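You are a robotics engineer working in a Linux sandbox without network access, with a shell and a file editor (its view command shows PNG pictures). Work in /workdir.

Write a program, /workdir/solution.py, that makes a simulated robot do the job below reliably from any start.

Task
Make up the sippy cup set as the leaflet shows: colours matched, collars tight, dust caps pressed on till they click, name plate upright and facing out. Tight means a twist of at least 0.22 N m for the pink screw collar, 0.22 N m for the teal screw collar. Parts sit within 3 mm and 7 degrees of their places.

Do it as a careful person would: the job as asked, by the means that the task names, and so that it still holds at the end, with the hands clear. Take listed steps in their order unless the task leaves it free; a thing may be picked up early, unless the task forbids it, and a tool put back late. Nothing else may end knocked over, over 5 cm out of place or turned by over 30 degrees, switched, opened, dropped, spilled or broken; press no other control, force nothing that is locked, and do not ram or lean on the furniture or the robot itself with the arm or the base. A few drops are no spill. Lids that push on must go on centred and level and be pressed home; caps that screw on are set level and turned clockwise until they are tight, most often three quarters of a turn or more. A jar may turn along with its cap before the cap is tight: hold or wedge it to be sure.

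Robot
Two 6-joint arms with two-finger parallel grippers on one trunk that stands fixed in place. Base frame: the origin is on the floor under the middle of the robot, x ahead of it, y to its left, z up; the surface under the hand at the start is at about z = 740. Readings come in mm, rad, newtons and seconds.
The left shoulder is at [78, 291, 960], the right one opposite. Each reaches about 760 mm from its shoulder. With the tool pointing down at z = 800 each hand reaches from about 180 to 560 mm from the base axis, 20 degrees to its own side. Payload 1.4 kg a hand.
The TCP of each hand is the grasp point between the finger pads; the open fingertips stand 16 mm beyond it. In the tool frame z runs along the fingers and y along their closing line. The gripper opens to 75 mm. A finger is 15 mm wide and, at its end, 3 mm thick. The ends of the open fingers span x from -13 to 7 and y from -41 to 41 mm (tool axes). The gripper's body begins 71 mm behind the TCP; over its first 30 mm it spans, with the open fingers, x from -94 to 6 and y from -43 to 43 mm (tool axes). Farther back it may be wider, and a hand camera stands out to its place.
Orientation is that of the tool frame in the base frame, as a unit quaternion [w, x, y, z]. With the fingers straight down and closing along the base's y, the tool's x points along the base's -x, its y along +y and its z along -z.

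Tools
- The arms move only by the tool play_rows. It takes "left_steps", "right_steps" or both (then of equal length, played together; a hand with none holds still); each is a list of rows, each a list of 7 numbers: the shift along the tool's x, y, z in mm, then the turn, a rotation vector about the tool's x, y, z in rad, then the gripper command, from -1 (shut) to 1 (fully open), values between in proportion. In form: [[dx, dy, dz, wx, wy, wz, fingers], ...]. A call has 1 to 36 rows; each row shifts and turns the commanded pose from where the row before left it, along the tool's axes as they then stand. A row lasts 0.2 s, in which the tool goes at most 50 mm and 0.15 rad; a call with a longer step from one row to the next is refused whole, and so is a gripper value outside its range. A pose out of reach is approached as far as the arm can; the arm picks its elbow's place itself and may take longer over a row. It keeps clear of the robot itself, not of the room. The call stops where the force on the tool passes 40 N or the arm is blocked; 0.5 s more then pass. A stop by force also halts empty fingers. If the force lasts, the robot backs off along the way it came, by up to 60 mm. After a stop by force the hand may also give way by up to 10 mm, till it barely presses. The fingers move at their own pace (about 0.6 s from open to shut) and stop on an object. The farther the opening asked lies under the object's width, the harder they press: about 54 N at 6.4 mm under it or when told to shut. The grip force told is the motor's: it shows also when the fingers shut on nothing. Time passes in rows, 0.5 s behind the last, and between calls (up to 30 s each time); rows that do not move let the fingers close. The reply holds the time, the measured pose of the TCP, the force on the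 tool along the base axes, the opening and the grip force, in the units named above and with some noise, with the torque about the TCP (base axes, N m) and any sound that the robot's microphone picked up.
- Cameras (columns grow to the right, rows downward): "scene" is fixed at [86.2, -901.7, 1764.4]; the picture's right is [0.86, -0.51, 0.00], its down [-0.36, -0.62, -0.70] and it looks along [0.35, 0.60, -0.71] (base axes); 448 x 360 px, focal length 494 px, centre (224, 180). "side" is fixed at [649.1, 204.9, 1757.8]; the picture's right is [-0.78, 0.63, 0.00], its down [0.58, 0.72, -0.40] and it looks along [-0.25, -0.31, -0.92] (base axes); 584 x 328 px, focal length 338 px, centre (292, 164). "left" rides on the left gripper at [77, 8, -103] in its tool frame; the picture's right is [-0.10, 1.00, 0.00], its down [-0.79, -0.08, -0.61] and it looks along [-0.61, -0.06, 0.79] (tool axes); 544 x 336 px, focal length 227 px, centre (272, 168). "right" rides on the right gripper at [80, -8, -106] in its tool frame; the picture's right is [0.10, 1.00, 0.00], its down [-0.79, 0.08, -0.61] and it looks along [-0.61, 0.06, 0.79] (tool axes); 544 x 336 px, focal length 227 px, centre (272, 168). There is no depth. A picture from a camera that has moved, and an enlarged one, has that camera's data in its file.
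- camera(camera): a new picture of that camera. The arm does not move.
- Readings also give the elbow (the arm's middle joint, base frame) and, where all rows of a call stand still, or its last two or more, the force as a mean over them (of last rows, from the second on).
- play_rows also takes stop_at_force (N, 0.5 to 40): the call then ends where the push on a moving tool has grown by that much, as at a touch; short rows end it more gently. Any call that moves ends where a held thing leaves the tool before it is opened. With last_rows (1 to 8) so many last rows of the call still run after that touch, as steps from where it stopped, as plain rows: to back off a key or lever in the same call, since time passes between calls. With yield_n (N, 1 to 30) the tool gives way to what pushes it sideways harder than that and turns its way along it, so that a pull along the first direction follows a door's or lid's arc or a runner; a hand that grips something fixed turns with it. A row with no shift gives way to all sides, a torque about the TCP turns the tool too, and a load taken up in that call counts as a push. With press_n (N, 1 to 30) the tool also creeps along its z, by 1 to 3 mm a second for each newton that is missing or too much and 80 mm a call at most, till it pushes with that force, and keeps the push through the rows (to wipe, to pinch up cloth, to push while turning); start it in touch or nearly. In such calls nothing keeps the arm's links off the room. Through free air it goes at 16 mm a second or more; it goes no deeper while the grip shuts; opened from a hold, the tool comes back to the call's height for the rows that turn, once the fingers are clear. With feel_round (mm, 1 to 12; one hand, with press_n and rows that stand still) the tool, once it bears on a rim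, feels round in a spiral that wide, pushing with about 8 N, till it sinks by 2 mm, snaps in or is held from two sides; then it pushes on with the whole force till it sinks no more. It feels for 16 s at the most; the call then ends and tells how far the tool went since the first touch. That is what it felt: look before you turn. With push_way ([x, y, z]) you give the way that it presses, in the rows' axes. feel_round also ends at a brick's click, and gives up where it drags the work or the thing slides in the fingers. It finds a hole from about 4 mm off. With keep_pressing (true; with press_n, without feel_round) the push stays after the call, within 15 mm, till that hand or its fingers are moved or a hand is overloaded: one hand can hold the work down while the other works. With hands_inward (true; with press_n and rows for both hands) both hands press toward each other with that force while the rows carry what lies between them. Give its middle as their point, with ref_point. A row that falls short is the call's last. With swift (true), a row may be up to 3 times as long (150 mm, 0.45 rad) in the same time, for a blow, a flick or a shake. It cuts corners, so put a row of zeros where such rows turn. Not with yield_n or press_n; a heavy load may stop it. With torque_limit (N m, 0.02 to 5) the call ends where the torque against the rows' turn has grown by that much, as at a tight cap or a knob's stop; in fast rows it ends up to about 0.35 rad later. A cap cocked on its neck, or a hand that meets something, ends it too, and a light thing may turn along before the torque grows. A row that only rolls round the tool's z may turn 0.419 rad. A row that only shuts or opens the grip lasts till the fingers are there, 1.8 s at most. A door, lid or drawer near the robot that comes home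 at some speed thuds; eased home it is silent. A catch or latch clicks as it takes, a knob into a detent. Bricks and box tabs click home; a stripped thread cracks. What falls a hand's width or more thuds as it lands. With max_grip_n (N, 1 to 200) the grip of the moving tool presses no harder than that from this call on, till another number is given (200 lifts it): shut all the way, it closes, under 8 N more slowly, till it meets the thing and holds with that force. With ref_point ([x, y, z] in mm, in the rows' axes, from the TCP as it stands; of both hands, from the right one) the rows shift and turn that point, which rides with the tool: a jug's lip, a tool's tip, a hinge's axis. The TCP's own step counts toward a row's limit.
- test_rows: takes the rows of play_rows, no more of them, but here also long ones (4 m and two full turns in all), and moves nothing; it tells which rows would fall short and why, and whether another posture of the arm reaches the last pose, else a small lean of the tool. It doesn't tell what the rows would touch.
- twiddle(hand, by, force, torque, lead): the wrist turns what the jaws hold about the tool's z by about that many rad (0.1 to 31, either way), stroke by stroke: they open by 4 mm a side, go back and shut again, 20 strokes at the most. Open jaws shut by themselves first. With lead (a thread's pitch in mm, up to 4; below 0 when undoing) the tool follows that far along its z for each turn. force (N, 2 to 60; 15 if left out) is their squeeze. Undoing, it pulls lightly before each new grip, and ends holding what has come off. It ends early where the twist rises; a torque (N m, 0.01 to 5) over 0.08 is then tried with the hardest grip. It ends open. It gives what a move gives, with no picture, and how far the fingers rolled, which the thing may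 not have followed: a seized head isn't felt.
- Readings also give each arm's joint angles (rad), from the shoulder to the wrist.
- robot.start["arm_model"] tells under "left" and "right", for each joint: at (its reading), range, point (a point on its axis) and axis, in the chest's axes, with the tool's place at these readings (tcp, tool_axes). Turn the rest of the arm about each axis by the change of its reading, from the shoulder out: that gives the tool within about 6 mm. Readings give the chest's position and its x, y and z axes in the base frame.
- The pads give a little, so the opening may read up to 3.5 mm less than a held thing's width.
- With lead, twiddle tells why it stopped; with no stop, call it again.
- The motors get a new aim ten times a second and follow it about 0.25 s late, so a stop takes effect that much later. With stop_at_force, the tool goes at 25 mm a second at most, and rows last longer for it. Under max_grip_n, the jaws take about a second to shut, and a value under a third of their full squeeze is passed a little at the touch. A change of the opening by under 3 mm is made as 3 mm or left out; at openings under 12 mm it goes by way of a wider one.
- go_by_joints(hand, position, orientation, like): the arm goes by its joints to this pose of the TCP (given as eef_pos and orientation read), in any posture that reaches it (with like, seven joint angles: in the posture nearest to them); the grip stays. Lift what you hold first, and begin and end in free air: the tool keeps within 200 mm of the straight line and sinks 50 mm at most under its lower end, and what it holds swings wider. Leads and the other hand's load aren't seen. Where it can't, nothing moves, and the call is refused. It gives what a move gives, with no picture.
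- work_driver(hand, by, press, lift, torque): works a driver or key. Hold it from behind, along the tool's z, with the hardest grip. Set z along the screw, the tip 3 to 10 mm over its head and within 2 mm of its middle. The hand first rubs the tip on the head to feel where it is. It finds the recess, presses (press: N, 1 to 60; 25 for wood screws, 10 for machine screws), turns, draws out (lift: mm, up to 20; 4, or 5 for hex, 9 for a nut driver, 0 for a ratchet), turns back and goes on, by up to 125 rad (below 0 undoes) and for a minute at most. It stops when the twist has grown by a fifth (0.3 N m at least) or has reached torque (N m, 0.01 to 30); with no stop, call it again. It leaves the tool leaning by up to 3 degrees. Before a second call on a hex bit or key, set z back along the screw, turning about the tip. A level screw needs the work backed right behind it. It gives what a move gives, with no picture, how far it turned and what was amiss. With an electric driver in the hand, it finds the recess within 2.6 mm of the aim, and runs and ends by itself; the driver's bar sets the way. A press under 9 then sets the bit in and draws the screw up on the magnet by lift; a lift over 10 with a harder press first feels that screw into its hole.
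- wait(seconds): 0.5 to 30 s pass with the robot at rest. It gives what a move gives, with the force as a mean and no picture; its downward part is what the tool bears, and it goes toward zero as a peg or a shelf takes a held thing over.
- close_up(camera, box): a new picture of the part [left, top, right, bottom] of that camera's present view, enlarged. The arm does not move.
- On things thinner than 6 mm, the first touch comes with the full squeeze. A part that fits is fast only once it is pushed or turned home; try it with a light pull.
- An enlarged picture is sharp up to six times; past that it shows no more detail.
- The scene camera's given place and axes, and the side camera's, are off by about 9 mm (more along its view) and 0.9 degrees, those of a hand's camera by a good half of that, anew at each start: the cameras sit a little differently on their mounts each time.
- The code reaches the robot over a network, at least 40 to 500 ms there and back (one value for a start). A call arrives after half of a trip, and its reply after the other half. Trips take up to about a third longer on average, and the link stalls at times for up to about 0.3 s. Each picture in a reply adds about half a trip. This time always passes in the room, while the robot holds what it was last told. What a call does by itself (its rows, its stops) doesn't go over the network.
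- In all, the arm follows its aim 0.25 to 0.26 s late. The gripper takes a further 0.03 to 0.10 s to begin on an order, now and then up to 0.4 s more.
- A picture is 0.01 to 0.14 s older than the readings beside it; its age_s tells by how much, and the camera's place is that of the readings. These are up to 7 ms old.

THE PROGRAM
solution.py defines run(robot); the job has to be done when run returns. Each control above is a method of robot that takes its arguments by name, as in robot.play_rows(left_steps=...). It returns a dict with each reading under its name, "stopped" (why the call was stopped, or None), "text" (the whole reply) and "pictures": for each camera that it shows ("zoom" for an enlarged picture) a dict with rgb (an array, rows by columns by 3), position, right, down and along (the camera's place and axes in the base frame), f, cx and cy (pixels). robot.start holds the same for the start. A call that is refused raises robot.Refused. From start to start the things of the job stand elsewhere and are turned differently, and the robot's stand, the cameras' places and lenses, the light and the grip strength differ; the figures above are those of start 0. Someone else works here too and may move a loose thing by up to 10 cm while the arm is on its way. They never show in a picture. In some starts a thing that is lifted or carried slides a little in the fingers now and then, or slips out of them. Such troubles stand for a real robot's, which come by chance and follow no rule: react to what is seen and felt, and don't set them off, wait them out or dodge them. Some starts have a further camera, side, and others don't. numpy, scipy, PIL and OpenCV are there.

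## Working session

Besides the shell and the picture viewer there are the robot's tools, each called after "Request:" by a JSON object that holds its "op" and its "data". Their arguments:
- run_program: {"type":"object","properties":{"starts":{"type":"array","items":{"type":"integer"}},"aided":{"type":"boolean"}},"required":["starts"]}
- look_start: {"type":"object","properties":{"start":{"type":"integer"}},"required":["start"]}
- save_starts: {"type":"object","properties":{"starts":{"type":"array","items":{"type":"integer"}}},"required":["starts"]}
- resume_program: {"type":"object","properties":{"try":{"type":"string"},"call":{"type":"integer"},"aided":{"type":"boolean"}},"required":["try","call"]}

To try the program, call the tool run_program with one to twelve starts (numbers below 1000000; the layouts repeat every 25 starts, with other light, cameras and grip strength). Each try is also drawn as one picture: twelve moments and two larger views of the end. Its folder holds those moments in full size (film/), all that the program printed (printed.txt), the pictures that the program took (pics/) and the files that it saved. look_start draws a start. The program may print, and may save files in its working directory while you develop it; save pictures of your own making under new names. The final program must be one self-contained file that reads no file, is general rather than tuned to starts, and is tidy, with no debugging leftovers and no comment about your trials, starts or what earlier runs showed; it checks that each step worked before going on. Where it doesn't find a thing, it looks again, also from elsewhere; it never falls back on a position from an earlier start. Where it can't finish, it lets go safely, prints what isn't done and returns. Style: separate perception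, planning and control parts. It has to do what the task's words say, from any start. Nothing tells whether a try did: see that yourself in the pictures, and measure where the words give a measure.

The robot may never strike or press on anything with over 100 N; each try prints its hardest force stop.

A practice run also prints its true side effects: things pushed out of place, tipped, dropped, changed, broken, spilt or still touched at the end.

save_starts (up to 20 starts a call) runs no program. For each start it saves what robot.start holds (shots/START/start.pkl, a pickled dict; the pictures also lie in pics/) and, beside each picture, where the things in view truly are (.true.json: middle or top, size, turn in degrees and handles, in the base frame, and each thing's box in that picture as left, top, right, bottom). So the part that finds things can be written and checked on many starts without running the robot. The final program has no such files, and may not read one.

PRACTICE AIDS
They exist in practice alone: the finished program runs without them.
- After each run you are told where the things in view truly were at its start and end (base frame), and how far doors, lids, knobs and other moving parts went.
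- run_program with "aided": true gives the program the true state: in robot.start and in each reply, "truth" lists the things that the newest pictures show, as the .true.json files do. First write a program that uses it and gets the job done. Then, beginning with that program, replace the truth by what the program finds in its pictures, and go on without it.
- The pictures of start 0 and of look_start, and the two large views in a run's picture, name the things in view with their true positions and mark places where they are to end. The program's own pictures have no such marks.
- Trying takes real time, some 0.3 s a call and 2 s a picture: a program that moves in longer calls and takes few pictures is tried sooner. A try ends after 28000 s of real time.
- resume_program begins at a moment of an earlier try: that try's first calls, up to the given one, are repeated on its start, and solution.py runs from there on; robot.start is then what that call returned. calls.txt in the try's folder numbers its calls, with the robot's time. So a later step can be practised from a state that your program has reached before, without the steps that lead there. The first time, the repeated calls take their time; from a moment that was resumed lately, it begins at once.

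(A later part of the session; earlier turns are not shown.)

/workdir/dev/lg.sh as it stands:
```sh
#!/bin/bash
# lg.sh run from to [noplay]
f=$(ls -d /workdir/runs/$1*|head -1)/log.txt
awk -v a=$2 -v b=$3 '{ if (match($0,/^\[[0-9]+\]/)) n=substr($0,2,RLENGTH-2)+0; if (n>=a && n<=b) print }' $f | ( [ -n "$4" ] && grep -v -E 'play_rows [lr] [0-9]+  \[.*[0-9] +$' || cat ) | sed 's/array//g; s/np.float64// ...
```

```bash
cd /workdir; cat src/72_hand.py src/74_skills.py
```

```text
# ======================================================================
# Control: a hand, moved by where it truly is.
# ======================================================================

class Mishap(Exception):
    """A step did not go as planned; the job takes stock and tries again."""


class Hand:
    """An arm with its gripper and its camera.

    A held thing has its pose in the tool frame. A seat is a pose in the frame of an anchor, the thing it is on.
    """

    def __init__(self, robot, side, scene):
        self.side, self.sign, self.scene = side, 1 if side == "left" else -1, scene
        self.arm = Arm(robot, side)
        self.eye = Eye(robot, self.arm, scene)
        self.planner = Planner(self.eye.calibration.true_linkage, scene)
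        self.grasp = self.handling = self.held = self.source = None
        self.grip_gap, self.parked = 0.0, False

    @property
    def load(self):
        """The held thing as it lies in the room."""
        return self.held.at(self.eye.tool @ self.held.pose)

    def look(self, target=None, steps=(), spot=None):
        if not self.eye.look(target, self.held, steps, spot):
            raise Mishap(f"the {target.name} is not where it should be")

    def failure(self, tool, words):
        """A mishap that is blamed on a tool pose, so that the next try is made differently."""
        self.planner.failures.append(tool)
        return Mishap(words)

    def check(self, stopped, goal=None):
        """Raises a mishap if a move that should have met nothing lost its load or stopped short of its goal."""
        if self.held and self.arm.gap < 0.6 * self.grip_gap:
            name, self.held = self.held.name, None
            raise Mishap(f"the {name} slipped out of the fingers")
        if stopped:
            raise self.failure(self.eye.tool if goal is None else goal, f"the {self.side} arm stopped short")

    # ---- moving

    def follow(self, tools, pace):
        self.check(self.arm.go([self.eye.reading_for(tool) for tool in tools], pace=pace), tools[-1])

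    def glide(self, tool, within=1.0):
        """Goes straight to a pose and settles on it."""
        wanted = self.eye.reading_for(tool)
        for _ in range(7):
            miss = difference(wanted, self.arm.reading)
            if length(miss[:3] * [1, 1, 0.7]) < within and length(miss[3:]) < max(within, 0.8) * DEG:
                return
            self.check(self.arm.go([wanted], pace=14.0) or self.arm.is_bumping, tool)
        self.check(length(difference(wanted, self.arm.reading)[:3]) > within + 5, tool)

    def rise(self, height):
        self.glide(shifted(self.eye.tool, UP * height), within=2.5)

    def travel(self, tool, within=2.0):
        """Goes to a pose through free air."""
        body = gripper_skin(round(self.arm.gap))
        body = np.vstack([body, self.held.skin[::3]]) if self.held else body
        for margin, pace in ((25, 40.0), (12, 20.0), (4, 10.0)):
            path = self.planner.path(self.eye.tool, tool, body, margin)
            if path is not None:
                self.eye.fix, self.parked = np.eye(4), False
                self.follow(path, pace)
                return self.glide(tool, within)
        raise self.failure(tool, f"the {self.side} arm has no free way")

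    def park(self):
        if not self.parked:
            self.travel(self.eye.calibration.tool(pointing((230, self.sign * 430, 1000), self.sign * 0.5, 0)), 15)
            self.parked = True

    def open(self, gap=OPENING):
        self.held, jaws = None, 2 * gap / OPENING - 1
        if not np.isclose(jaws, self.arm.jaws):
            self.arm.jaws = jaws
            self.check(self.arm.play(rest=2))

    def reach(self, tool, gap, within):
        """Goes to a pose with empty fingers. They open no wider until they are there."""
        self.open(min(gap, (self.arm.jaws + 1) / 2 * OPENING))
        self.travel(tool, within)
        self.open(gap)

    def inspect(self, thing, viewpoint, steps=()):
        self.reach(viewpoint, OPENING, within=6)
        self.look(thing, steps)

    # ---- taking

    def approach(self, thing, grasp):
        """Brings the fingers to a thing, making sure on the way of where it lies."""
        planned, self.handling = thing.pose @ grasp.tool, HANDLING[thing.kind]
        self.reach(backed(planned, self.handling.stand_off), grasp.opening, within=3)
        for distance in (14, 0):
            self.look(thing, () if thing.name in self.scene.riders or thing.kind == "plate" else PUSHED)
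            if self.scene.stale:
                raise Mishap("something has been moved")
            miss = difference(thing.pose @ grasp.tool, planned)
            if length(miss[:3]) > 10 or length(miss[3:]) > 12 * DEG:
                raise Mishap(f"the {thing.name} lies differently")
            self.grasp = grasp
            self.glide(backed(thing.pose @ grasp.tool, distance), within=1.5 if distance else 1.0)

    def grip(self, thing, grasp, force):
        self.approach(thing, grasp)
        self.arm.jaws = -1.0
        self.check(self.arm.play(rest=3, max_grip_n=force))
        self.grip_gap = self.arm.gap
        if not max(grasp.width - 5, 1) < self.grip_gap < grasp.width + 5:
            raise self.failure(self.eye.tool, f"the fingers missed the {thing.name}")

    def withdraw(self):
        """Opens the fingers and backs them away from what they were at."""
        grasp, self.grasp = self.grasp, None
        if grasp:
            self.open(grasp.opening)
            self.glide(backed(self.eye.tool, self.handling.stand_off), within=3)

    def take(self, thing, grasp):
        """Grips a thing and lifts it."""
        self.grip(thing, grasp, HANDLING[thing.kind].squeeze)
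        held = inv(self.eye.tool) @ thing.pose
        held = shifted(held, [0, -apply(held @ grasp.tool, PAD_MIDDLE)[1], 0])
        self.held, self.source = thing.at(held), thing.pose
        self.scene.remove(thing)
        self.rise(self.handling.lift)
        self.look()

    # ---- setting down

    def best_hold(self, pose, spin=True):
        """The cost of setting the held thing down at a pose, and which of its like ways round is best for that."""
        kind = self.held.kind
        yaws = np.arange(0, 360, 360 if not spin or kind == "plate" else 5 if kind in ROUND else 180) * DEG
        holds = [self.grasp.as_held(self.held.pose @ level_frame(0, 0, 0, yaw)) for yaw in yaws]
        thing = self.held.at(shifted(pose, UP * self.handling.drop))
        cost, hold = self.planner.best(thing, holds, self.handling.lift - self.handling.drop, slack=1.0)
        return cost, inv(hold.tool)

    def over(self, anchor, seat, height):
        """The tool pose that has the held thing at a height over a seat."""
        return shifted(anchor.pose @ seat, UP * height) @ inv(self.held.pose)

    def look_at_seat(self, anchor, seat):
        steps = () if anchor.name in self.scene.riders else PUSHED
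        self.look(None if anchor.kind == "board" else anchor, steps, (anchor.pose @ seat)[:3, 3])

    def line_up(self, anchor, seat, height, within):
        """Brings the held thing to a height over its seat, by sight."""
        for _ in range(4):
            self.look_at_seat(anchor, seat)
            miss = difference(shifted(anchor.pose @ seat, UP * height), self.load.pose)
            askew = length(miss[3:5] if self.held.kind in ROUND else miss[3:])
            if length(miss[:2]) < within and abs(miss[2]) < 2 and askew < 1.5 * DEG:
                return
            if askew > 10 * DEG and np.isinf(self.best_hold(anchor.pose @ seat, spin=False)[0]):
                raise Mishap(f"the {self.held.name} has swung round in the fingers")
            self.glide(self.over(anchor, seat, height), within=0.8 * within)

    def lower(self, anchor, seat, height, firmness=15.0):
        """Lowers the held thing over its seat in short steps, and wiggles it if it lags, until it is borne up."""
        wanted, sag = self.eye.reading_for(self.over(anchor, seat, height)), self.arm.sag
        fall, free = self.arm.reading[2, 3] - wanted[2, 3], self.arm.force[2]
        offsets = [UP * above for above in np.linspace(fall, 0, int(abs(fall) / 3.2) + 2)[1:]]
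        for i, offset in enumerate(offsets + list(1.5 * compass(8)[::3])):
            if offset[:2].any() and self.arm.reading[2, 3] < wanted[2, 3] + 1.2:
                return
            self.check(self.arm.go([shifted(wanted, offset)], pace=2.5))
            free = free if i else max(free, self.arm.force[2])
            if self.arm.force[2] > free + firmness:
                break
        self.arm.sag = sag

    def drop_in(self, anchor, seat, drop, firmness):
        self.line_up(anchor, seat, self.handling.entry, 2.0 if anchor.kind == "board" else 0.8)
        self.lower(anchor, seat, drop, firmness)

    def peck(self, anchor, seat, stops, corner):
        """Dips the plate's corner at its slot, each time by the same way less the last miss. Tells if it went in."""
        readings = [self.eye.reading_for(self.over(anchor, *stop)) for stop in stops]
        for _ in range(6):
            with self.arm.touching():
                self.check(self.arm.go(readings, pace=3.0))
            self.look_at_seat(anchor, seat)
            _, aside, height = apply(inv(anchor.pose @ seat) @ self.load.pose, corner)
            if height + 2 * abs(aside) < SLOT_DEPTH - 2:
                return True
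            mend = -np.sign(aside) * max(0.8 * abs(aside), 0.6) * (anchor.pose @ seat)[:3, 1]
            readings = [shifted(reading, mend) for reading in readings]
        return False

    def slot_in(self, anchor, seat, drop, firmness):
        """Puts one lower corner of the plate into its slot, slides it to the slot's end and lowers the other one."""
        end = np.sign(apply(inv(self.held.pose), CAMERA_AT)[0])
        corner = [end * PLATE_SIZE[0] / 2, 0, 0]

        def cocked(degrees, inside):
            return seat @ shifted(turned(np.eye(4), [0, end * degrees * DEG, 0], corner), [-end * inside, 0, 0])

        self.line_up(anchor, cocked(7, 4), self.handling.entry, 1.2)
        stops = (cocked(7, 4), 24), (cocked(7, 10), 24), (cocked(7, 4), 20), (cocked(7, 4), 7)
        if self.peck(anchor, seat, stops, corner):
            for degrees in (7, 1):
                with self.arm.touching():
                    self.follow([self.over(anchor, cocked(degrees, -5), 8)], 2.5)
            self.lower(anchor, cocked(0, -2), drop, firmness)

    def set_down(self, anchor, seat):
        """Carries the held thing to a seat and lets go of it there. Gives the thing as it then lies."""
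        cost, self.held.pose = self.best_hold(anchor.pose @ seat)
        if np.isinf(cost):
            raise Mishap(f"the {self.held.name} cannot be set down as it is held")
        self.travel(self.over(anchor, seat, self.handling.lift))
        self.line_up(anchor, seat, self.handling.lift, 1.5)
        self.lower(anchor, seat, self.handling.entry)
        drop = RING_SLIDE if (self.held.kind, anchor.kind) == ("ring", "cup") else self.handling.drop
        for firmness in (7, 10, 13):
            (self.slot_in if self.held.kind == "plate" else self.drop_in)(anchor, seat, drop, firmness)
            self.look_at_seat(anchor, seat)
            height = (self.load.pose - anchor.pose @ seat)[2, 3]
            if sits(self.load, shifted(anchor.pose @ seat, UP * np.clip(height, 0, drop))):
                thing = self.held.at(anchor.pose @ seat, spread(1.5, 3))
                thing = self.scene.put(seated(thing, thing.pose) if thing.kind == "plate" else thing)
                self.withdraw()
                return thing
            self.rise(max(self.handling.entry - height, 4))
        raise self.failure(self.eye.tool, f"the {self.held.name} will not go home")

    def abandon(self):
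        """Lowers the held thing until it meets something, and lets go."""
        self.arm.play([shifted(self.arm.aim, UP * (TABLE_Z - self.load.skin[:, 2].min()))], 5.0, stop_at_force=8)
        self.withdraw()
# ======================================================================
# Control: screwing a collar down, turning a ring and pressing a cap on.
# ======================================================================

TIGHT_TWIST = 0.22
STROKE = 150 * DEG
# The collar runs down under a light press. Under the hard one, the cup's foot takes more than the tight twist.
LIGHT_PRESS, HARD_PRESS, CAP_PRESS = 14.0, 31.0, 36.0


class Thread:
    """What has been felt while screwing one collar down. Twists count from that of free running."""

    RUN_IN, LONGEST_RUN = 120 * DEG, 620 * DEG

    def __init__(self):
        self.angle, self.running, self.twists = 0.0, [], []

    def note(self, step, twist):
        self.angle += step
        if self.angle <= self.RUN_IN:
            self.running.append(twist)
        else:
            self.twists.append(twist - np.median(self.running))

    @property
    def snug(self):
        return self.angle > self.LONGEST_RUN or max(self.twists, default=0) > 0.6 * TIGHT_TWIST

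    @property
    def tight(self):
        twists = np.array(self.twists) / TIGHT_TWIST
        return np.sum(twists > 1.3) >= 3 or np.any(twists > 2.0)


def screw(hand, collar, grasp, angle, thread):
    """One clockwise stroke on a collar, pressing it down so that the cup stays. It ends early when it is tight."""
    hand.grip(collar, grasp, 45)
    arm, start, axis, turn = hand.arm, hand.eye.tool, collar.middle, 0.0

    def tool():
        return shifted(turned(start, -UP * turn, axis), -UP * THREAD_PITCH * turn / (2 * np.pi))

    with arm.touching():
        waited, stopped = 0, None
        while turn < angle and not (thread.tight or stopped):
            press, step = (HARD_PRESS, 4 * DEG) if thread.snug else (LIGHT_PRESS, 10 * DEG)
            waited = waited + 1 if arm.force[2] < press - 5 and waited < 5 else 0
            step = 0.0 if waited else min(step, angle - turn)
            turn += step
            stopped = arm.bear(hand.eye.reading_for(tool()), press, torque_limit=0.6)
            if step:
                thread.note(step, arm.moment[2] + np.cross((hand.eye.tool[:3, 3] - axis) / 1000, arm.force)[2])
    hand.follow([tool()], 5.0)
    hand.withdraw()


def swivel(hand, ring, grasp, angle):
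    """Turns a ring on its cup."""
    hand.grip(ring, grasp, 10)
    angles = np.linspace(0, angle, int(abs(angle) / (8 * DEG)) + 2)[1:]
    tools = [turned(hand.eye.tool, UP * a, ring.middle) for a in angles]
    hand.follow(tools, 8.0)
    hand.glide(tools[-1])
    hand.withdraw()


def press_on(hand, cap, poke):
    """Presses a cap down with shut fingertips, ever harder, until it clicks."""
    hand.approach(cap, poke)
    arm, clicks, over = hand.arm, hand.arm.clicks, hand.eye.tool
    with arm.touching():
        for _ in range(30):
            if arm.bear(hand.eye.reading_for(over), CAP_PRESS) or arm.clicks > clicks:
                break
        else:
            arm.go([shifted(arm.reading, -6 * UP)], pace=6.0)
    hand.follow([over], 8.0)
    hand.withdraw()
```

```bash
cd /workdir; W=175 dev/lg.sh 038_start214 0 330 noplay | head -150
```

```text
[0] STEP cup teal
[0] > survey 
[0] > travel 'right' [230. -430. 1000.]
[1] > travel 'left' [305. 250. 980.]
[3] > travel 'left' [305. 430. 980.]
[5] > travel 'left' [305. 70. 980.]
[7] > travel 'left' [440. 250. 975.]
[9] > travel 'left' [430. 70. 975.]
[11] > travel 'left' [440. 420. 975.]
[13] > travel 'left' [225.6 438.9 1006.4]
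[14] > travel 'right' [305. -250. 980.]
[16] > travel 'right' [305. -430. 980.]
[18] > travel 'right' [305. -70. 980.]
[20] > travel 'right' [440. -250. 975.]
[22] > travel 'right' [430. -70. 975.]
[24] > travel 'right' [440. -420. 975.]
[26] find stand [524.8 -262.7 749.1] 0 was None
[26] find block 1 [438.3 244.7 749 ] 0 was None
[26] find block 2 [430.4 96.8 749 ] 0 was None
[26] find teal cup [615.1 19.5 765.6] 68 was None
[26] find pink cup [519.3 -63.9 749 ] 0 was None
[26] find teal ring [430.5 96.8 798.2] 1 was None
[26] find pink ring [511.9 313.5 790.5] 6 was None
[26] find teal collar [420.1 -111.9 749 ] 0 was None
[26] find pink collar [424.7 -22.1 749 ] 0 was None
[26] find teal cap [380.9 -241.3 749 ] 0 was None
[26] find pink cap [596.7 111.4 749 ] 0 was None
[26] find teal spout [363.5 211.6 740 ] 0 was None
[26] find pink spout [643.4 290.8 740 ] 0 was None
[26] find plate [400.9 -326.2 749 ] 1 was None
[26] > travel 'right' [208  -413.3 999.9]
[27] > approach 'left' 'teal cup' 9 97 10 0 [615.1 19.5 765.6] 68
[27] > travel 'left' [591.8 63.6 845.9]
[30] look l dtool [2.6 -0.1 4.9] | teal cup 0.54 [-0.6 0.4 0.7 -0 -0.4 -0.1] [614.6 19.9 766.3]
[37] look l dtool [-0.2 0.9 -1.4] | teal cup 0.58 [-0.3 -0 0.2 -0 -0 0 ] [614.2 19.9 766.5]
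[39] l 3 {'max_grip_n': 25} [623.7 12.8 785.4] F [-10.6 4.8 1.4] M [-0.04 -0.01 -0.03] gap 57.7 21.4 
[43] look l dtool [-0.8 1.8 -1.3] | held 0.58 [3 -0.1 -1.8 -0 3 0 ]
[43] > set_down 'board' [501.4 -13.4 777.9]
[43] > travel 'left' [506.3 5  807.3]
[45] > line_up 25 1.5
[47] MISHAPno strayed pink cup
[47] MISHAPno strayed teal ring
[47] MISHAPno strayed pink collar
[47] MISHAPno strayed teal spout
[47] look l dtool [-10.1 -0.9 -0.1] | held 0.58 [-0 -0 0 -0 0.1 0 ]
[55] MISHAPno strayed block 2
[55] look l dtool [-0.3 0.2 -0.7] | held 0.63 [-0 0 -0 0 0 0.]
[55] > lower 17  'miss' [0.6 -1  -7.1 -0.1 -0  0 ]
[59] > line_up 17 2.0
[61] look l dtool [-0 0 0.] | held 0.6 [0 0 -0 0 0.1 0 ]
[61] > lower 0.5 7 'miss' [-0.3 -0.4 -16  -0.1 0.2 -0 ]
[69] look l dtool [0.3 0.6 0.1] | held 0.55 [-0 0 0 0 0.1 -0 ]
[69] sits teal cup True [0.9 -0.3 0 -0.3 -0.1 -0.1]
[69] > withdraw left
[73] MISHAPno board slid [-22 -9.6 0 0 0 -0.3]
[74] look l dtool [-0.9 -0.3 2.4] | teal cup 0.73 [19.2 8.1 1.7 -2.3 -6.4 -0.1] [498.9 -14.9 779.6]
[74] > survey 
[74] > travel 'left' [318.4 263.7 981.4]
[76] > travel 'left' [328.7 437.1 982 ]
[78] > travel 'left' [311.6 91.5 979.8]
[80] > travel 'left' [450.8 258.3 970.7]
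[82] > travel 'left' [434.5 84.4 968.6]
[84] > travel 'left' [459.8 423  973 ]
[86] MISHAPno board slid [21 9.3 0 0 0 0.2]
[86] > travel 'left' [251.5 438  1001.6]
[87] > travel 'right' [292.9 -233.6 980.3]
[89] > travel 'right' [283.3 -416.1 981.1]
[91] > travel 'right' [298.8 -50.3 979.9]
[93] > travel 'right' [426.9 -240.8 979.4]
[95] > travel 'right' [423.7 -56.9 978.3]
[97] > travel 'right' [418.6 -412.2 979.7]
[99] > travel 'right' [207.2 -413  1000.1]
[100] > approach 'left' 'teal cup' 52 63 0 0 [519.9 -5.2 778.8] 90
[100] > travel 'left' [540  100.6 857.2]
[102] MISHAPno board slid [-17.1 -4.7 0 0 0 -0.2]
[103] look l dtool [0.4 -0.1 1.6] | teal cup 0.71 [0.2 0.5 1 0.3 1.2 0.1] [503.2 -9.6 779.8]
[103] ! approach the teal cup lies differently
[103] MISHAP the teal cup lies differently
[103] > withdraw -
[103] > withdraw -
[103] FAILED cup teal clock 227.9
[103] STEP cup pink
[103] > survey 
[103] > travel 'left' [318.5 263.7 981.6]
[105] > travel 'left' [328.8 437.1 982.2]
[107] > travel 'left' [311.4 91.7 979.8]
[109] > travel 'left' [450.8 258.3 970.6]
[111] > travel 'left' [434.4 84.5 968.5]
[113] > travel 'left' [459.8 422.8 973 ]
[115] MISHAPno board slid [17.1 5.3 0 0 0 0.2]
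[115] > travel 'left' [251.6 437.8 1001.8]
[116] > travel 'right' [292.3 -233.6 980.4]
[118] > travel 'right' [282.8 -415.9 981.3]
[120] > travel 'right' [298.4 -50.1 979.9]
[122] > travel 'right' [426.2 -240.8 979.3]
[124] > travel 'right' [423.3 -56.9 978.1]
[126] > travel 'right' [418  -412  979.6]
[128] > approach 'right' 'pink cup' 52 28 0 0 [518.2 -63.8 749 ] 0
[128] > travel 'right' [501.8 -102.7 897.9]
[131] look r dtool [-2 -1.4 -1.9] | pink cup 0.65 [0.7 -0 0.1 -0 -0 -0.8] [518.9 -63.9 749.2]
[135] look r dtool [0.8 -1.5 0.7] | pink cup 0.61 [-0 -0.1 0.2 -0 0 0.8] [518.9 -64 749.4]
[137] r 3 {'max_grip_n': 25} [522.2 -67.2 814 ] F [-1.2 -0.4 0.4] M [0.0 0.02 0.02] gap 57.0 21.8 
[141] look r dtool [-0.4 -0.4 -0.6] | held 0.71 [0.2 0 -0.6 0.1 -0.1 0 ]
[141] > set_down 'stand' [534.4 -195  761 ]
[141] > travel 'right' [534.7 -194.6 853 ]
[144] > line_up 25 1.5
[146] look r dtool [-0 -0 -0.7] | stand 0.69 [-0.4 -0.1 0 0 0 -0.2] [523.5 -262.6 749 ] | held 0.65 [0 -0 0.1 -0 0.1 -0 ]
[146] > lower 17  'miss' [-1  -0.3 -6.2 0.2 -0.2 -0.1]
[148] > line_up 17 0.8
[150] look r dtool [0 0.3 0.1] | stand 0.68 [0 -0 0 0 0 -0.] [523.5 -262.6 749.1] | held 0.66 [0 -0 -0 0 -0 -0.]
[153] look r dtool [-0.3 0.6 0 ] | stand 0.68 [-0.1 -0 0 0 0 -0 ] [523.5 -262.6 749.1] | held 0.65 [0 0 0 0 0 0.]
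[153] > lower 0.5 7 'miss' [0.2 -0.7 -16.2 0.1 0  -0.3]
[161] look r dtool [0.1 0.1 0.2] | stand 0.71 [0.2 0.1 -0 0 0 0.1] [523.7 -262.5 749.1] | held 0.6 [-0.1 -0.1 0.1 0 -0 -0 ]
[161] sits pink cup True [0.9 0.5 0.5 0.1 -0.2 0.1]
[161] > withdraw right
[166] look r dtool [0.8 -1 -0 ] | pink cup 0.67 [0.8 1.2 -0.1 0.4 0.3 0.4] [535.1 -193.8 761 ] | stand 0.65 [-0.5 -0.4 -0.3]
[166] sits pink cup True [0.8 1.6 -0.1 0.4 0.3 0.3]
[166] DONE cup pink clock 334.2
[166] STEP cup teal
[166] > travel 'right' [207.7 -413.2 1000.2]
[167] > approach 'left' 'teal cup' 52 63 0 0 [520  -4.5 778.6] 90
[167] > travel 'left' [542.5 100.3 857.7]
[170] MISHAPno board slid [-16.9 0.2 0 0 0 -0.3]
[171] look l dtool [0.3 2 -0.9] | teal cup 0.71 [-0.1 -3.6 1.5 -1.1 -2.1 0 ] [503.3 -8.1 780.1]
[171] ! approach the teal cup lies differently
[171] MISHAP the teal cup lies differently
[171] > withdraw -
[171] > withdraw -
[171] > survey 
[171] > travel 'left' [318.5 263.8 981.6]
[173] > travel 'left' [328.8 437.1 982.2]
[175] > travel 'left' [311.5 91.6 979.9]
[177] > travel 'left' [450.7 258.3 970.5]
[179] > travel 'left' [434.3 84.7 968.5]
[181] > travel 'left' [459.8 422.9 973 ]
[183] MISHAPno board slid [17.2 -0 0 0 0 0.2]
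[183] > travel 'left' [251.7 437.6 1001.7]
[184] > travel 'right' [292.1 -233.3 980.4]
[186] > travel 'right' [282.7 -416  981.1]
[188] > travel 'right' [298.3 -49.9 979.9]
[190] > travel 'right' [425.9 -240.8 979.2]
[192] > travel 'right' [423.1 -56.8 978 ]
[194] > travel 'right' [417.7 -412.1 979.3]
[196] find teal cup [520.3 -4.6 778.5] 90 was [520.3 -8 780.1]
[196] > travel 'right' [207.6 -413.2 1000.2]
[197] > approach 'left' 'teal cup' 52 63 0 0 [520.3 -4.6 778.5] 90
[197] > travel 'left' [543.8 99.7 858 ]
[199] MISHAPno board slid [-17.4 -4.3 0 0 0 -0.2]
[200] look l dtool [0.1 0.5 -0 ] | teal cup 0.73 [0.2 0.5 1.2 -0.1 0.7 0.1] [503.3 -8.5 779.8]
[200] ! approach the teal cup lies differently
```

```bash
cd /workdir; cat src/47_tracking.py src/48_scene.py src/49_eye.py
```

```text
# ======================================================================
# Perception: following a thing whose pose is roughly known.
# ======================================================================

def compass(count):
    return circle((0, 0, 0), 1.0, 2 * np.pi / (count + 0.5))[0]


# Steps that a thing may have made unseen: pushed aside, spun round, swung in the fingers.
PUSHED = [np.r_[way * mm, 0, 0, 0] for way in compass(8) for mm in (9, 18)]
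PUSHED += [np.r_[0, 0, 0, UP * degrees * DEG] for degrees in (-8, 8)]
SPUN = [np.r_[0, 0, 0, UP * degrees * DEG] for degrees in range(-90, 90, 10)]
SWUNG = [np.r_[0, 0, mm, 0, degrees * DEG, 0] for mm in (0, 7) for degrees in (0, -12, 12, -25, 25, -40, 40)]
SWUNG += [np.r_[0, 0, 0, degrees * DEG, 0, 0] for degrees in (-12, 12)]


def askew(thing):
    """The steps by which a part may be caught askew on its seat. The plate can only be so in its own plane."""
    if thing.kind == "plate":
        along, across = level_frame(0, 0, 0, heading(thing.pose))[:3, :2].T
        return [np.r_[along * mm + UP * lift, across * degrees * DEG]
                for mm in (-8, 0, 8) for lift, degrees in ((0, 0), (7, -9), (7, 9), (14, 0))]
    perches = [(4, 12), (9, 25), (18, 12)] + [(17, 27), (26, 35)] * (thing.kind == "ring")
    steps = [np.r_[0, 0, mm, way * degrees * DEG] for way in compass(8) for mm, degrees in perches]
    steps += [np.r_[0, 0, mm, 0, 0, 0] for mm in (0, 8, 16, 24)] + PUSHED[:-2:4]
    about_rim = lever(thing.middle - thing.pose[:3, 3]) if thing.kind == "ring" else np.eye(6)
    return [about_rim @ step for step in steps]


def searched(thing, steps, doubt, views, others):
    """Fits a thing that may have made any of these steps. Gives the best fit's quality and the thing."""
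    starts = [thing.at(thing.after(step)) for step in steps]
    rough = sorted((best_step(start, draws(doubt, 400), views, others, 2.5) for start in starts), key=lambda r: -r[0])
    return max((settled(thing.at(pose), doubt, views, others) for _, pose in rough[:4]), key=lambda r: r[0])


def spun(ring, views, others):
    """The pose of a ring that may have spun on its cup: that in which most of its edges are found and fewest missed."""
    def score(yaw):
        outlines = [(view, *ring.at(ring.pose @ level_frame(0, 0, 0, yaw)).outline(view, others)) for view in views]
        return sum(edge_scores(view, P, T, P[None], 2.0 * (view.f / 230) ** 0.5)[0] - len(P) / 2
                   for view, P, T in outlines if len(P)) - abs(yaw)

    return ring.pose @ level_frame(0, 0, 0, max(np.radians(np.arange(-90, 90, 3)), key=score))


def clearly_better(quality, than):
    return quality > max(1.15 * than + 0.02, BELIEVABLE)


def pinched(plate):
    """A held plate set flat between the pads, which leave it free only in its own plane."""
    normal = plate.pose[:3, 1]
    pose = turned(plate.pose, rotvec(rot_between(normal, np.sign(normal) * [0, 1, 0])), PAD_MIDDLE)
    return plate.at(shifted(pose, [0, -pose[1, 3], 0]), spread((1, 0.35, 1), (0.5, 0.5, 0.4)))


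def track_held(held, view, mount, others):
    """The quality of a held thing's fit and its pose in the tool frame.

    The plate is seen edge on, so that a slot behind it and many far poses fit about as well as the truth.
    """
    tool, flat = view.pose @ inv(mount), held.kind == "plate"
    others = [other.at(inv(tool) @ other.pose) for other in others]
    trial = pinched(held) if flat else held.at(held.pose, spread((1.5, 0.7, 1.5), (2.5, 4, 1.5)))
    view = copy.copy(view)
    view.pose, trial.pivot = mount, apply(inv(held.pose), PAD_MIDDLE)
    quality = Fit([view], [trial], others).run(1.5 if flat else 2.5).quality(trial)
    if not flat or quality < BELIEVABLE:
        far_quality, far = searched(trial, SWUNG, spread((4, 1, 4), (3, 6, 3)), [view], others)
        if clearly_better(far_quality, quality):
            return far_quality, far.pose
    return quality, trial.pose


def track(thing, steps, views, ground, others, camera_doubt):
    """Fits a thing near its known pose or after one of these steps, and the camera to it and the things of the ground.

    Gives the fit's quality and what doubt is left about the camera.
    """
    offset = lever(thing.middle - views[0].eye)
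    doubt = thing.doubt + offset @ camera_doubt @ offset.T
    trial, expected = thing.at(thing.pose, doubt), thing.hub
    trial.pose = best_step(trial, draws(doubt, 600), views[:1], others, 1.5)[1]
    quality = Fit(views[:1], [trial], others).run(2.5).quality(trial)
    if steps and quality < PLAIN_FIT:
        free = np.linalg.pinv(steps, 1e-5) @ steps
        far_quality, far = searched(thing, steps, doubt + free @ spread(2.5, 5) @ free, views[:1], others)
        if clearly_better(far_quality, quality):
            quality, trial, expected = far_quality, far, nudged(expected, free @ difference(far.hub, expected))
    if quality < 0.7 * BELIEVABLE:
        return quality, camera_doubt
    trial.doubt = thing.doubt
    fit = Fit(views, [trial, *ground], [trial, *others], 4 * camera_doubt, priors={trial.name: expected}).run(1.5)
    thing.pose = trial.pose
    return quality, fit.doubt()


def has_strayed(thing, view, others):
    """Whether a view plainly shows that a thing is no longer where it was."""
    if length(thing.middle - view.eye) > 400 or len(thing.outline(view, others)[0]) < 25:
        return False
    trial = thing.at(thing.pose, spread(2, 2))
    return Fit([view], [trial], others).run(4).quality(trial) < 0.9 * BELIEVABLE


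def sits(thing, pose):
    """Whether a thing is at a pose, as nearly as a look can tell. The plate's slot holds it lengthwise."""
    miss = apply(inv(pose), thing.pose[:3, 3]) * (0.4 if thing.kind == "plate" else 1, 1, 1)
    return length(miss) < 3.5 and angle_between(thing.pose[:3, 2], pose[:3, 2]) < 9 * DEG
# ======================================================================
# Perception: all that is known about the table.
# ======================================================================

COLOURS = ("teal", "pink")
# How much a part may differ from where its seat says it is, along and about its own axes.
PLAY = {"ring": spread((1, 1, 0.5), (0.5, 0.5, 4)), "collar": spread((1, 1, 1.5), (0.2, 0.2, 1)),
        "cap": spread(1, (2, 2, 1)), "plate": spread((0.5, 0.7, 0.2), (1.5, 0.2, 0.3))}
NO_PLAY = spread((1, 1, 0.2), (0.1, 0.1, 1))


def seated(thing, pose):
    """A thing on a seat, with the play that it has there."""
    axes = linalg.block_diag(pose[:3, :3], pose[:3, :3])
    return thing.at(pose, axes @ PLAY.get(thing.kind, NO_PLAY) @ axes.T)


def is_over(thing, base, size):
    return np.all(np.abs(apply(inv(base.pose), thing.middle)[:2]) < np.array(size[:2]) / 2)


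def holder_seats(scene):
    return [scene.things["board"].pose @ level_frame(*HOLDER_AT, yaw) for yaw in (0, np.pi)]


def kit():
    """The things to find, the big ones first because they hide the others. A spout is named after its cup."""
    things = [Thing("stand", "stand", colour="wood")]
    things += [Thing(f"block {n}", "block", colour="wood") for n in (1, 2)]
    for kind, shade in (("cup", "pale "), ("ring", ""), ("collar", ""), ("cap", "pale ")):
        things += [Thing(f"{colour} {kind}", kind, colour=shade + colour) for colour in COLOURS]
    things += [Thing(f"{colour} spout", "spout", colour="white") for colour in COLOURS]
    return things + [Thing("plate", "plate", colour="purple")]


class Scene:
    """The things whose place is known, by name. The parts that are in the set ride on the stand."""

    def __init__(self):
        self.things, self.riders, self.clutter = {}, {}, Clutter([])
        self.strayed, self.stale = set(), True

    def others(self, *things):
        names = [thing.name for thing in things]
        return [other for other in self.things.values() if other.name not in names]

    def put(self, thing):
        known = self.things.setdefault(thing.name, thing)
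        known.pose, known.doubt = thing.pose, thing.doubt
        return known

    def remove(self, thing):
        self.things.pop(thing.name, None)
        self.riders.pop(thing.name, None)

    def mount(self, thing, pose):
        self.put(seated(thing, pose))
        self.riders[thing.name] = inv(self.things["stand"].pose) @ pose

    def carry_riders(self):
        for name, seat in self.riders.items():
            self.things[name].pose = self.things["stand"].pose @ seat

    def stack(self, thing):
        """A thing, and the parts of the set that stand on it if it is the stand or a cup."""
        riders = [self.things[name] for name in self.riders if name != thing.name]
        if thing.kind == "cup" and thing.name in self.riders:
            return [thing] + [rider for rider in riders if rider.name.split()[0] == thing.name.split()[0]]
        return [thing] + riders * (thing.kind == "stand")

    def is_on_stand(self, thing):
        stand = self.things.get("stand", thing)
        return stand is not thing and is_over(thing, stand, STAND_SIZE)

    def move_board(self, motion):
        """Notes that the board has slid, with all that is on it."""
        board = self.things["board"]
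        for thing in [thing for thing in self.others() if is_over(thing, board, BOARD_SIZE)]:
            thing.pose = motion @ thing.pose

    def watch(self, view, target, load):
        """Notes that the scene is stale if a bystander has left its place, once for each of them."""
        for thing in self.others():
            loose = thing.kind not in ("board", "plate") and thing.name not in self.riders
            if loose and thing is not target and thing.name not in self.strayed:
                if has_strayed(thing, view, self.others() + load):
                    self.strayed.add(thing.name)
                    self.stale = True

    def seat(self, thing):
        """The name of what a part goes on, and the part's pose in the frame of that."""
        colour = thing.name.split()[0]
        if thing.kind == "plate":
            return "stand", frame((0, SLOT_Y, SLOT_FLOOR))
        if thing.kind == "cup":
            return "stand", frame((*WELLS[colour], WELL_FLOOR))
        anchor, height = SEATS[thing.kind]
        return f"{colour} {anchor}", frame(UP * height)

    def searches(self, thing, views):
        """Ever wider searches for a thing. Each gives the score that is good enough for it, and its finds."""
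        others = self.others(thing)

        def tried(guesses, reach, turn=2):
            seen = [(guess, best_views(views, guess.middle, others)) for guess in guesses]
            return [judge(guess, near, others, reach, turn) for guess, near in seen if near]

        anchor, seat = self.seat(thing) if thing.kind not in ("stand", "block") else (None, None)
        seats = [self.things[anchor].pose @ seat] if anchor in {"stand", *self.riders} & self.things.keys() else []
        if thing.kind == "plate":
            yield 1.2 * BELIEVABLE, tried([seated(thing, pose) for pose in holder_seats(self) + seats], 0)
        poses = [self.things[thing.name].pose] if thing.name in self.things else []
        if thing.kind == "block":
            poses += [frame((*t.middle[:2], BOARD_Z)) for t in others if t.kind == "ring" and t.name not in self.riders]
        yield 1.5 * BELIEVABLE, tried(map(thing.at, poses), 2.5)
        yield BELIEVABLE, candidates(thing, views, others, hunches(thing, views, others, self.clutter))
        for on_seat in map(thing.at, seats):
            steps = askew(on_seat) + SPUN * (thing.kind == "ring")
            yield BELIEVABLE, tried([thing.at(on_seat.after(step)) for step in steps], 3, 5)

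    def find(self, thing, views):
        """Looks for a thing in located pictures, and notes where it is or that it is missing."""
        best = BELIEVABLE, None
        for enough, finds in self.searches(thing, views):
            best = max([best, *finds], key=lambda find: find[0])
            if best[0] > enough:
                break
        if best[1]:
            self.put(best[1])
        elif not (thing.kind == "stand" and self.riders):
            self.remove(thing)

    def take_stock(self, views):
        """Finds all the loose things, and then once more those that were hidden by the others."""
        for thing in kit():
            if thing.name not in self.riders:
                self.find(thing, views)
            self.carry_riders()
        for thing in self.missing():
            self.find(thing, views)
        self.stale = False

    def missing(self):
        return [thing for thing in kit() if thing.name not in self.things]
# ======================================================================
# Perception: what a hand's camera tells.
# ======================================================================

class Eye:
    """The camera on one hand. It keeps track of where that hand truly is."""

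    def __init__(self, robot, arm, scene):
        self.robot, self.arm, self.scene = robot, arm, scene
        told_mount = inv(arm.reading) @ View(robot.start["pictures"][arm.side]).pose
        self.calibration = Calibration(arm.linkage, told_mount)
        self.balance, self.fix = 1.0, np.eye(4)

    @property
    def tool(self):
        return self.fix @ self.calibration.tool(self.arm.reading)

    def reading_for(self, tool):
        return self.calibration.reading(inv(self.fix) @ tool)

    def picture(self):
        return self.robot.camera(camera=self.arm.side)["pictures"][self.arm.side]

    def adapt(self, pictures):
        """Learns the camera's colour cast and its seat on the hand, from pictures taken with open fingers."""
        self.balance = np.median([white_balance(picture["rgb"]) for picture in pictures], axis=0)
        self.calibration.fit_mount([View(picture, None, self.balance) for picture in pictures])

    def view(self, picture, pose=None):
        view = View(picture, pose, self.balance)
        view.block_gripper(self.calibration.mount, self.arm.gap)
        return view

    def locate(self, picture, reading, others):
        """Makes a view of a picture by finding its camera from the board. Gives it with the camera's doubt."""
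        prior, doubt = self.calibration.camera(reading)
        view, board = self.view(picture, prior), self.scene.things["board"]
        fit = locate_camera(view, board, others, doubt)
        slide = board_slide(view, prior, board, others, doubt, fit) if self.calibration.is_learned else None
        if slide is not None:
            self.scene.move_board(slide)
            view.pose = prior
            fit = locate_camera(view, board, others, doubt)
        return view, fit.doubt()

    def overview(self, picture, reading):
        view, doubt = self.locate(picture, reading, self.scene.others())
        self.calibration.learn(reading, view.pose, doubt)
        return view

    def close_up(self, view, P):
        """An enlarged view of these points."""
        uv = view.project(P)[0]
        middle, half = (uv.min(0) + uv.max(0)) / 2, np.maximum(np.ptp(uv, axis=0) / 2 + 14, 45)
        middle = np.clip(middle, 30, view.size - 30)
        box = [int(v) for v in (*np.maximum(middle - half, 0), *np.minimum(middle + half, view.size))]
        return self.view(self.robot.close_up(camera=self.arm.side, box=box)["pictures"]["zoom"], view.pose)

    def follow(self, stack, steps, views, load, doubt):
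        """Tracks a thing, with others that stand on it. Gives the fit's quality and the camera's doubt."""
        scene, thing = self.scene, stack[0]
        whole, ground = grouped(stack), [scene.things["board"]]
        if scene.is_on_stand(thing):
            rest = grouped([part for part in scene.stack(scene.things["stand"]) if part not in stack])
            ground.append(rest.at(rest.pose))
        quality, doubt = track(whole, steps, views, ground, scene.others(*stack) + load, doubt)
        thing.pose = unspun(whole.pose, thing.pose) if thing.kind in ROUND else whole.pose
        if thing.kind == "stand":
            scene.carry_riders()
        return quality, doubt

    def look(self, target=None, held=None, steps=(), spot=None):
        """Measures the camera, a held thing and a target, near a spot on it. Tells whether the target is there."""
        scene, mount = self.scene, self.calibration.mount
        load = [held.at(self.tool @ held.pose)] if held else []
        view, doubt = self.locate(self.picture(), self.arm.reading, scene.others() + load)
        if target and scene.is_on_stand(target):
            doubt = self.follow(scene.stack(scene.things["stand"]), PUSHED, [view], load, doubt)[1]
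        P = [apply(view.pose @ inv(mount), held.skin)] if held else []
        if target:
            P.append(target.skin if spot is None else target.skin[np.linalg.norm(target.skin - spot, axis=1) < 55])
        views = [self.close_up(view, np.vstack(P)), view]
        if held:
            held.pose = track_held(held, views[0], mount, scene.others())[1]
            load = [held.at(view.pose @ inv(mount) @ held.pose)]
        there = True
        if target:
            if target.kind == "ring" and target.name in scene.riders:
                target.pose = spun(target, views, scene.others())
            stack = scene.stack(target) if target.kind == "cup" else [target]
            quality, doubt = self.follow(stack, steps, views, load, doubt)
            there = quality >= BELIEVABLE * (0.7 if target.name in scene.riders else 1)
            if target.name not in scene.riders and target.kind not in ("stand", "spout", "plate"):
                there = there and colour_share(target, views[:1], scene.others() + load) > 0.15
        scene.watch(view, target, load)
        self.calibration.learn(self.arm.reading, view.pose, doubt)
        self.fix = view.pose @ inv(self.calibration.camera(self.arm.reading)[0])
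        return there
```

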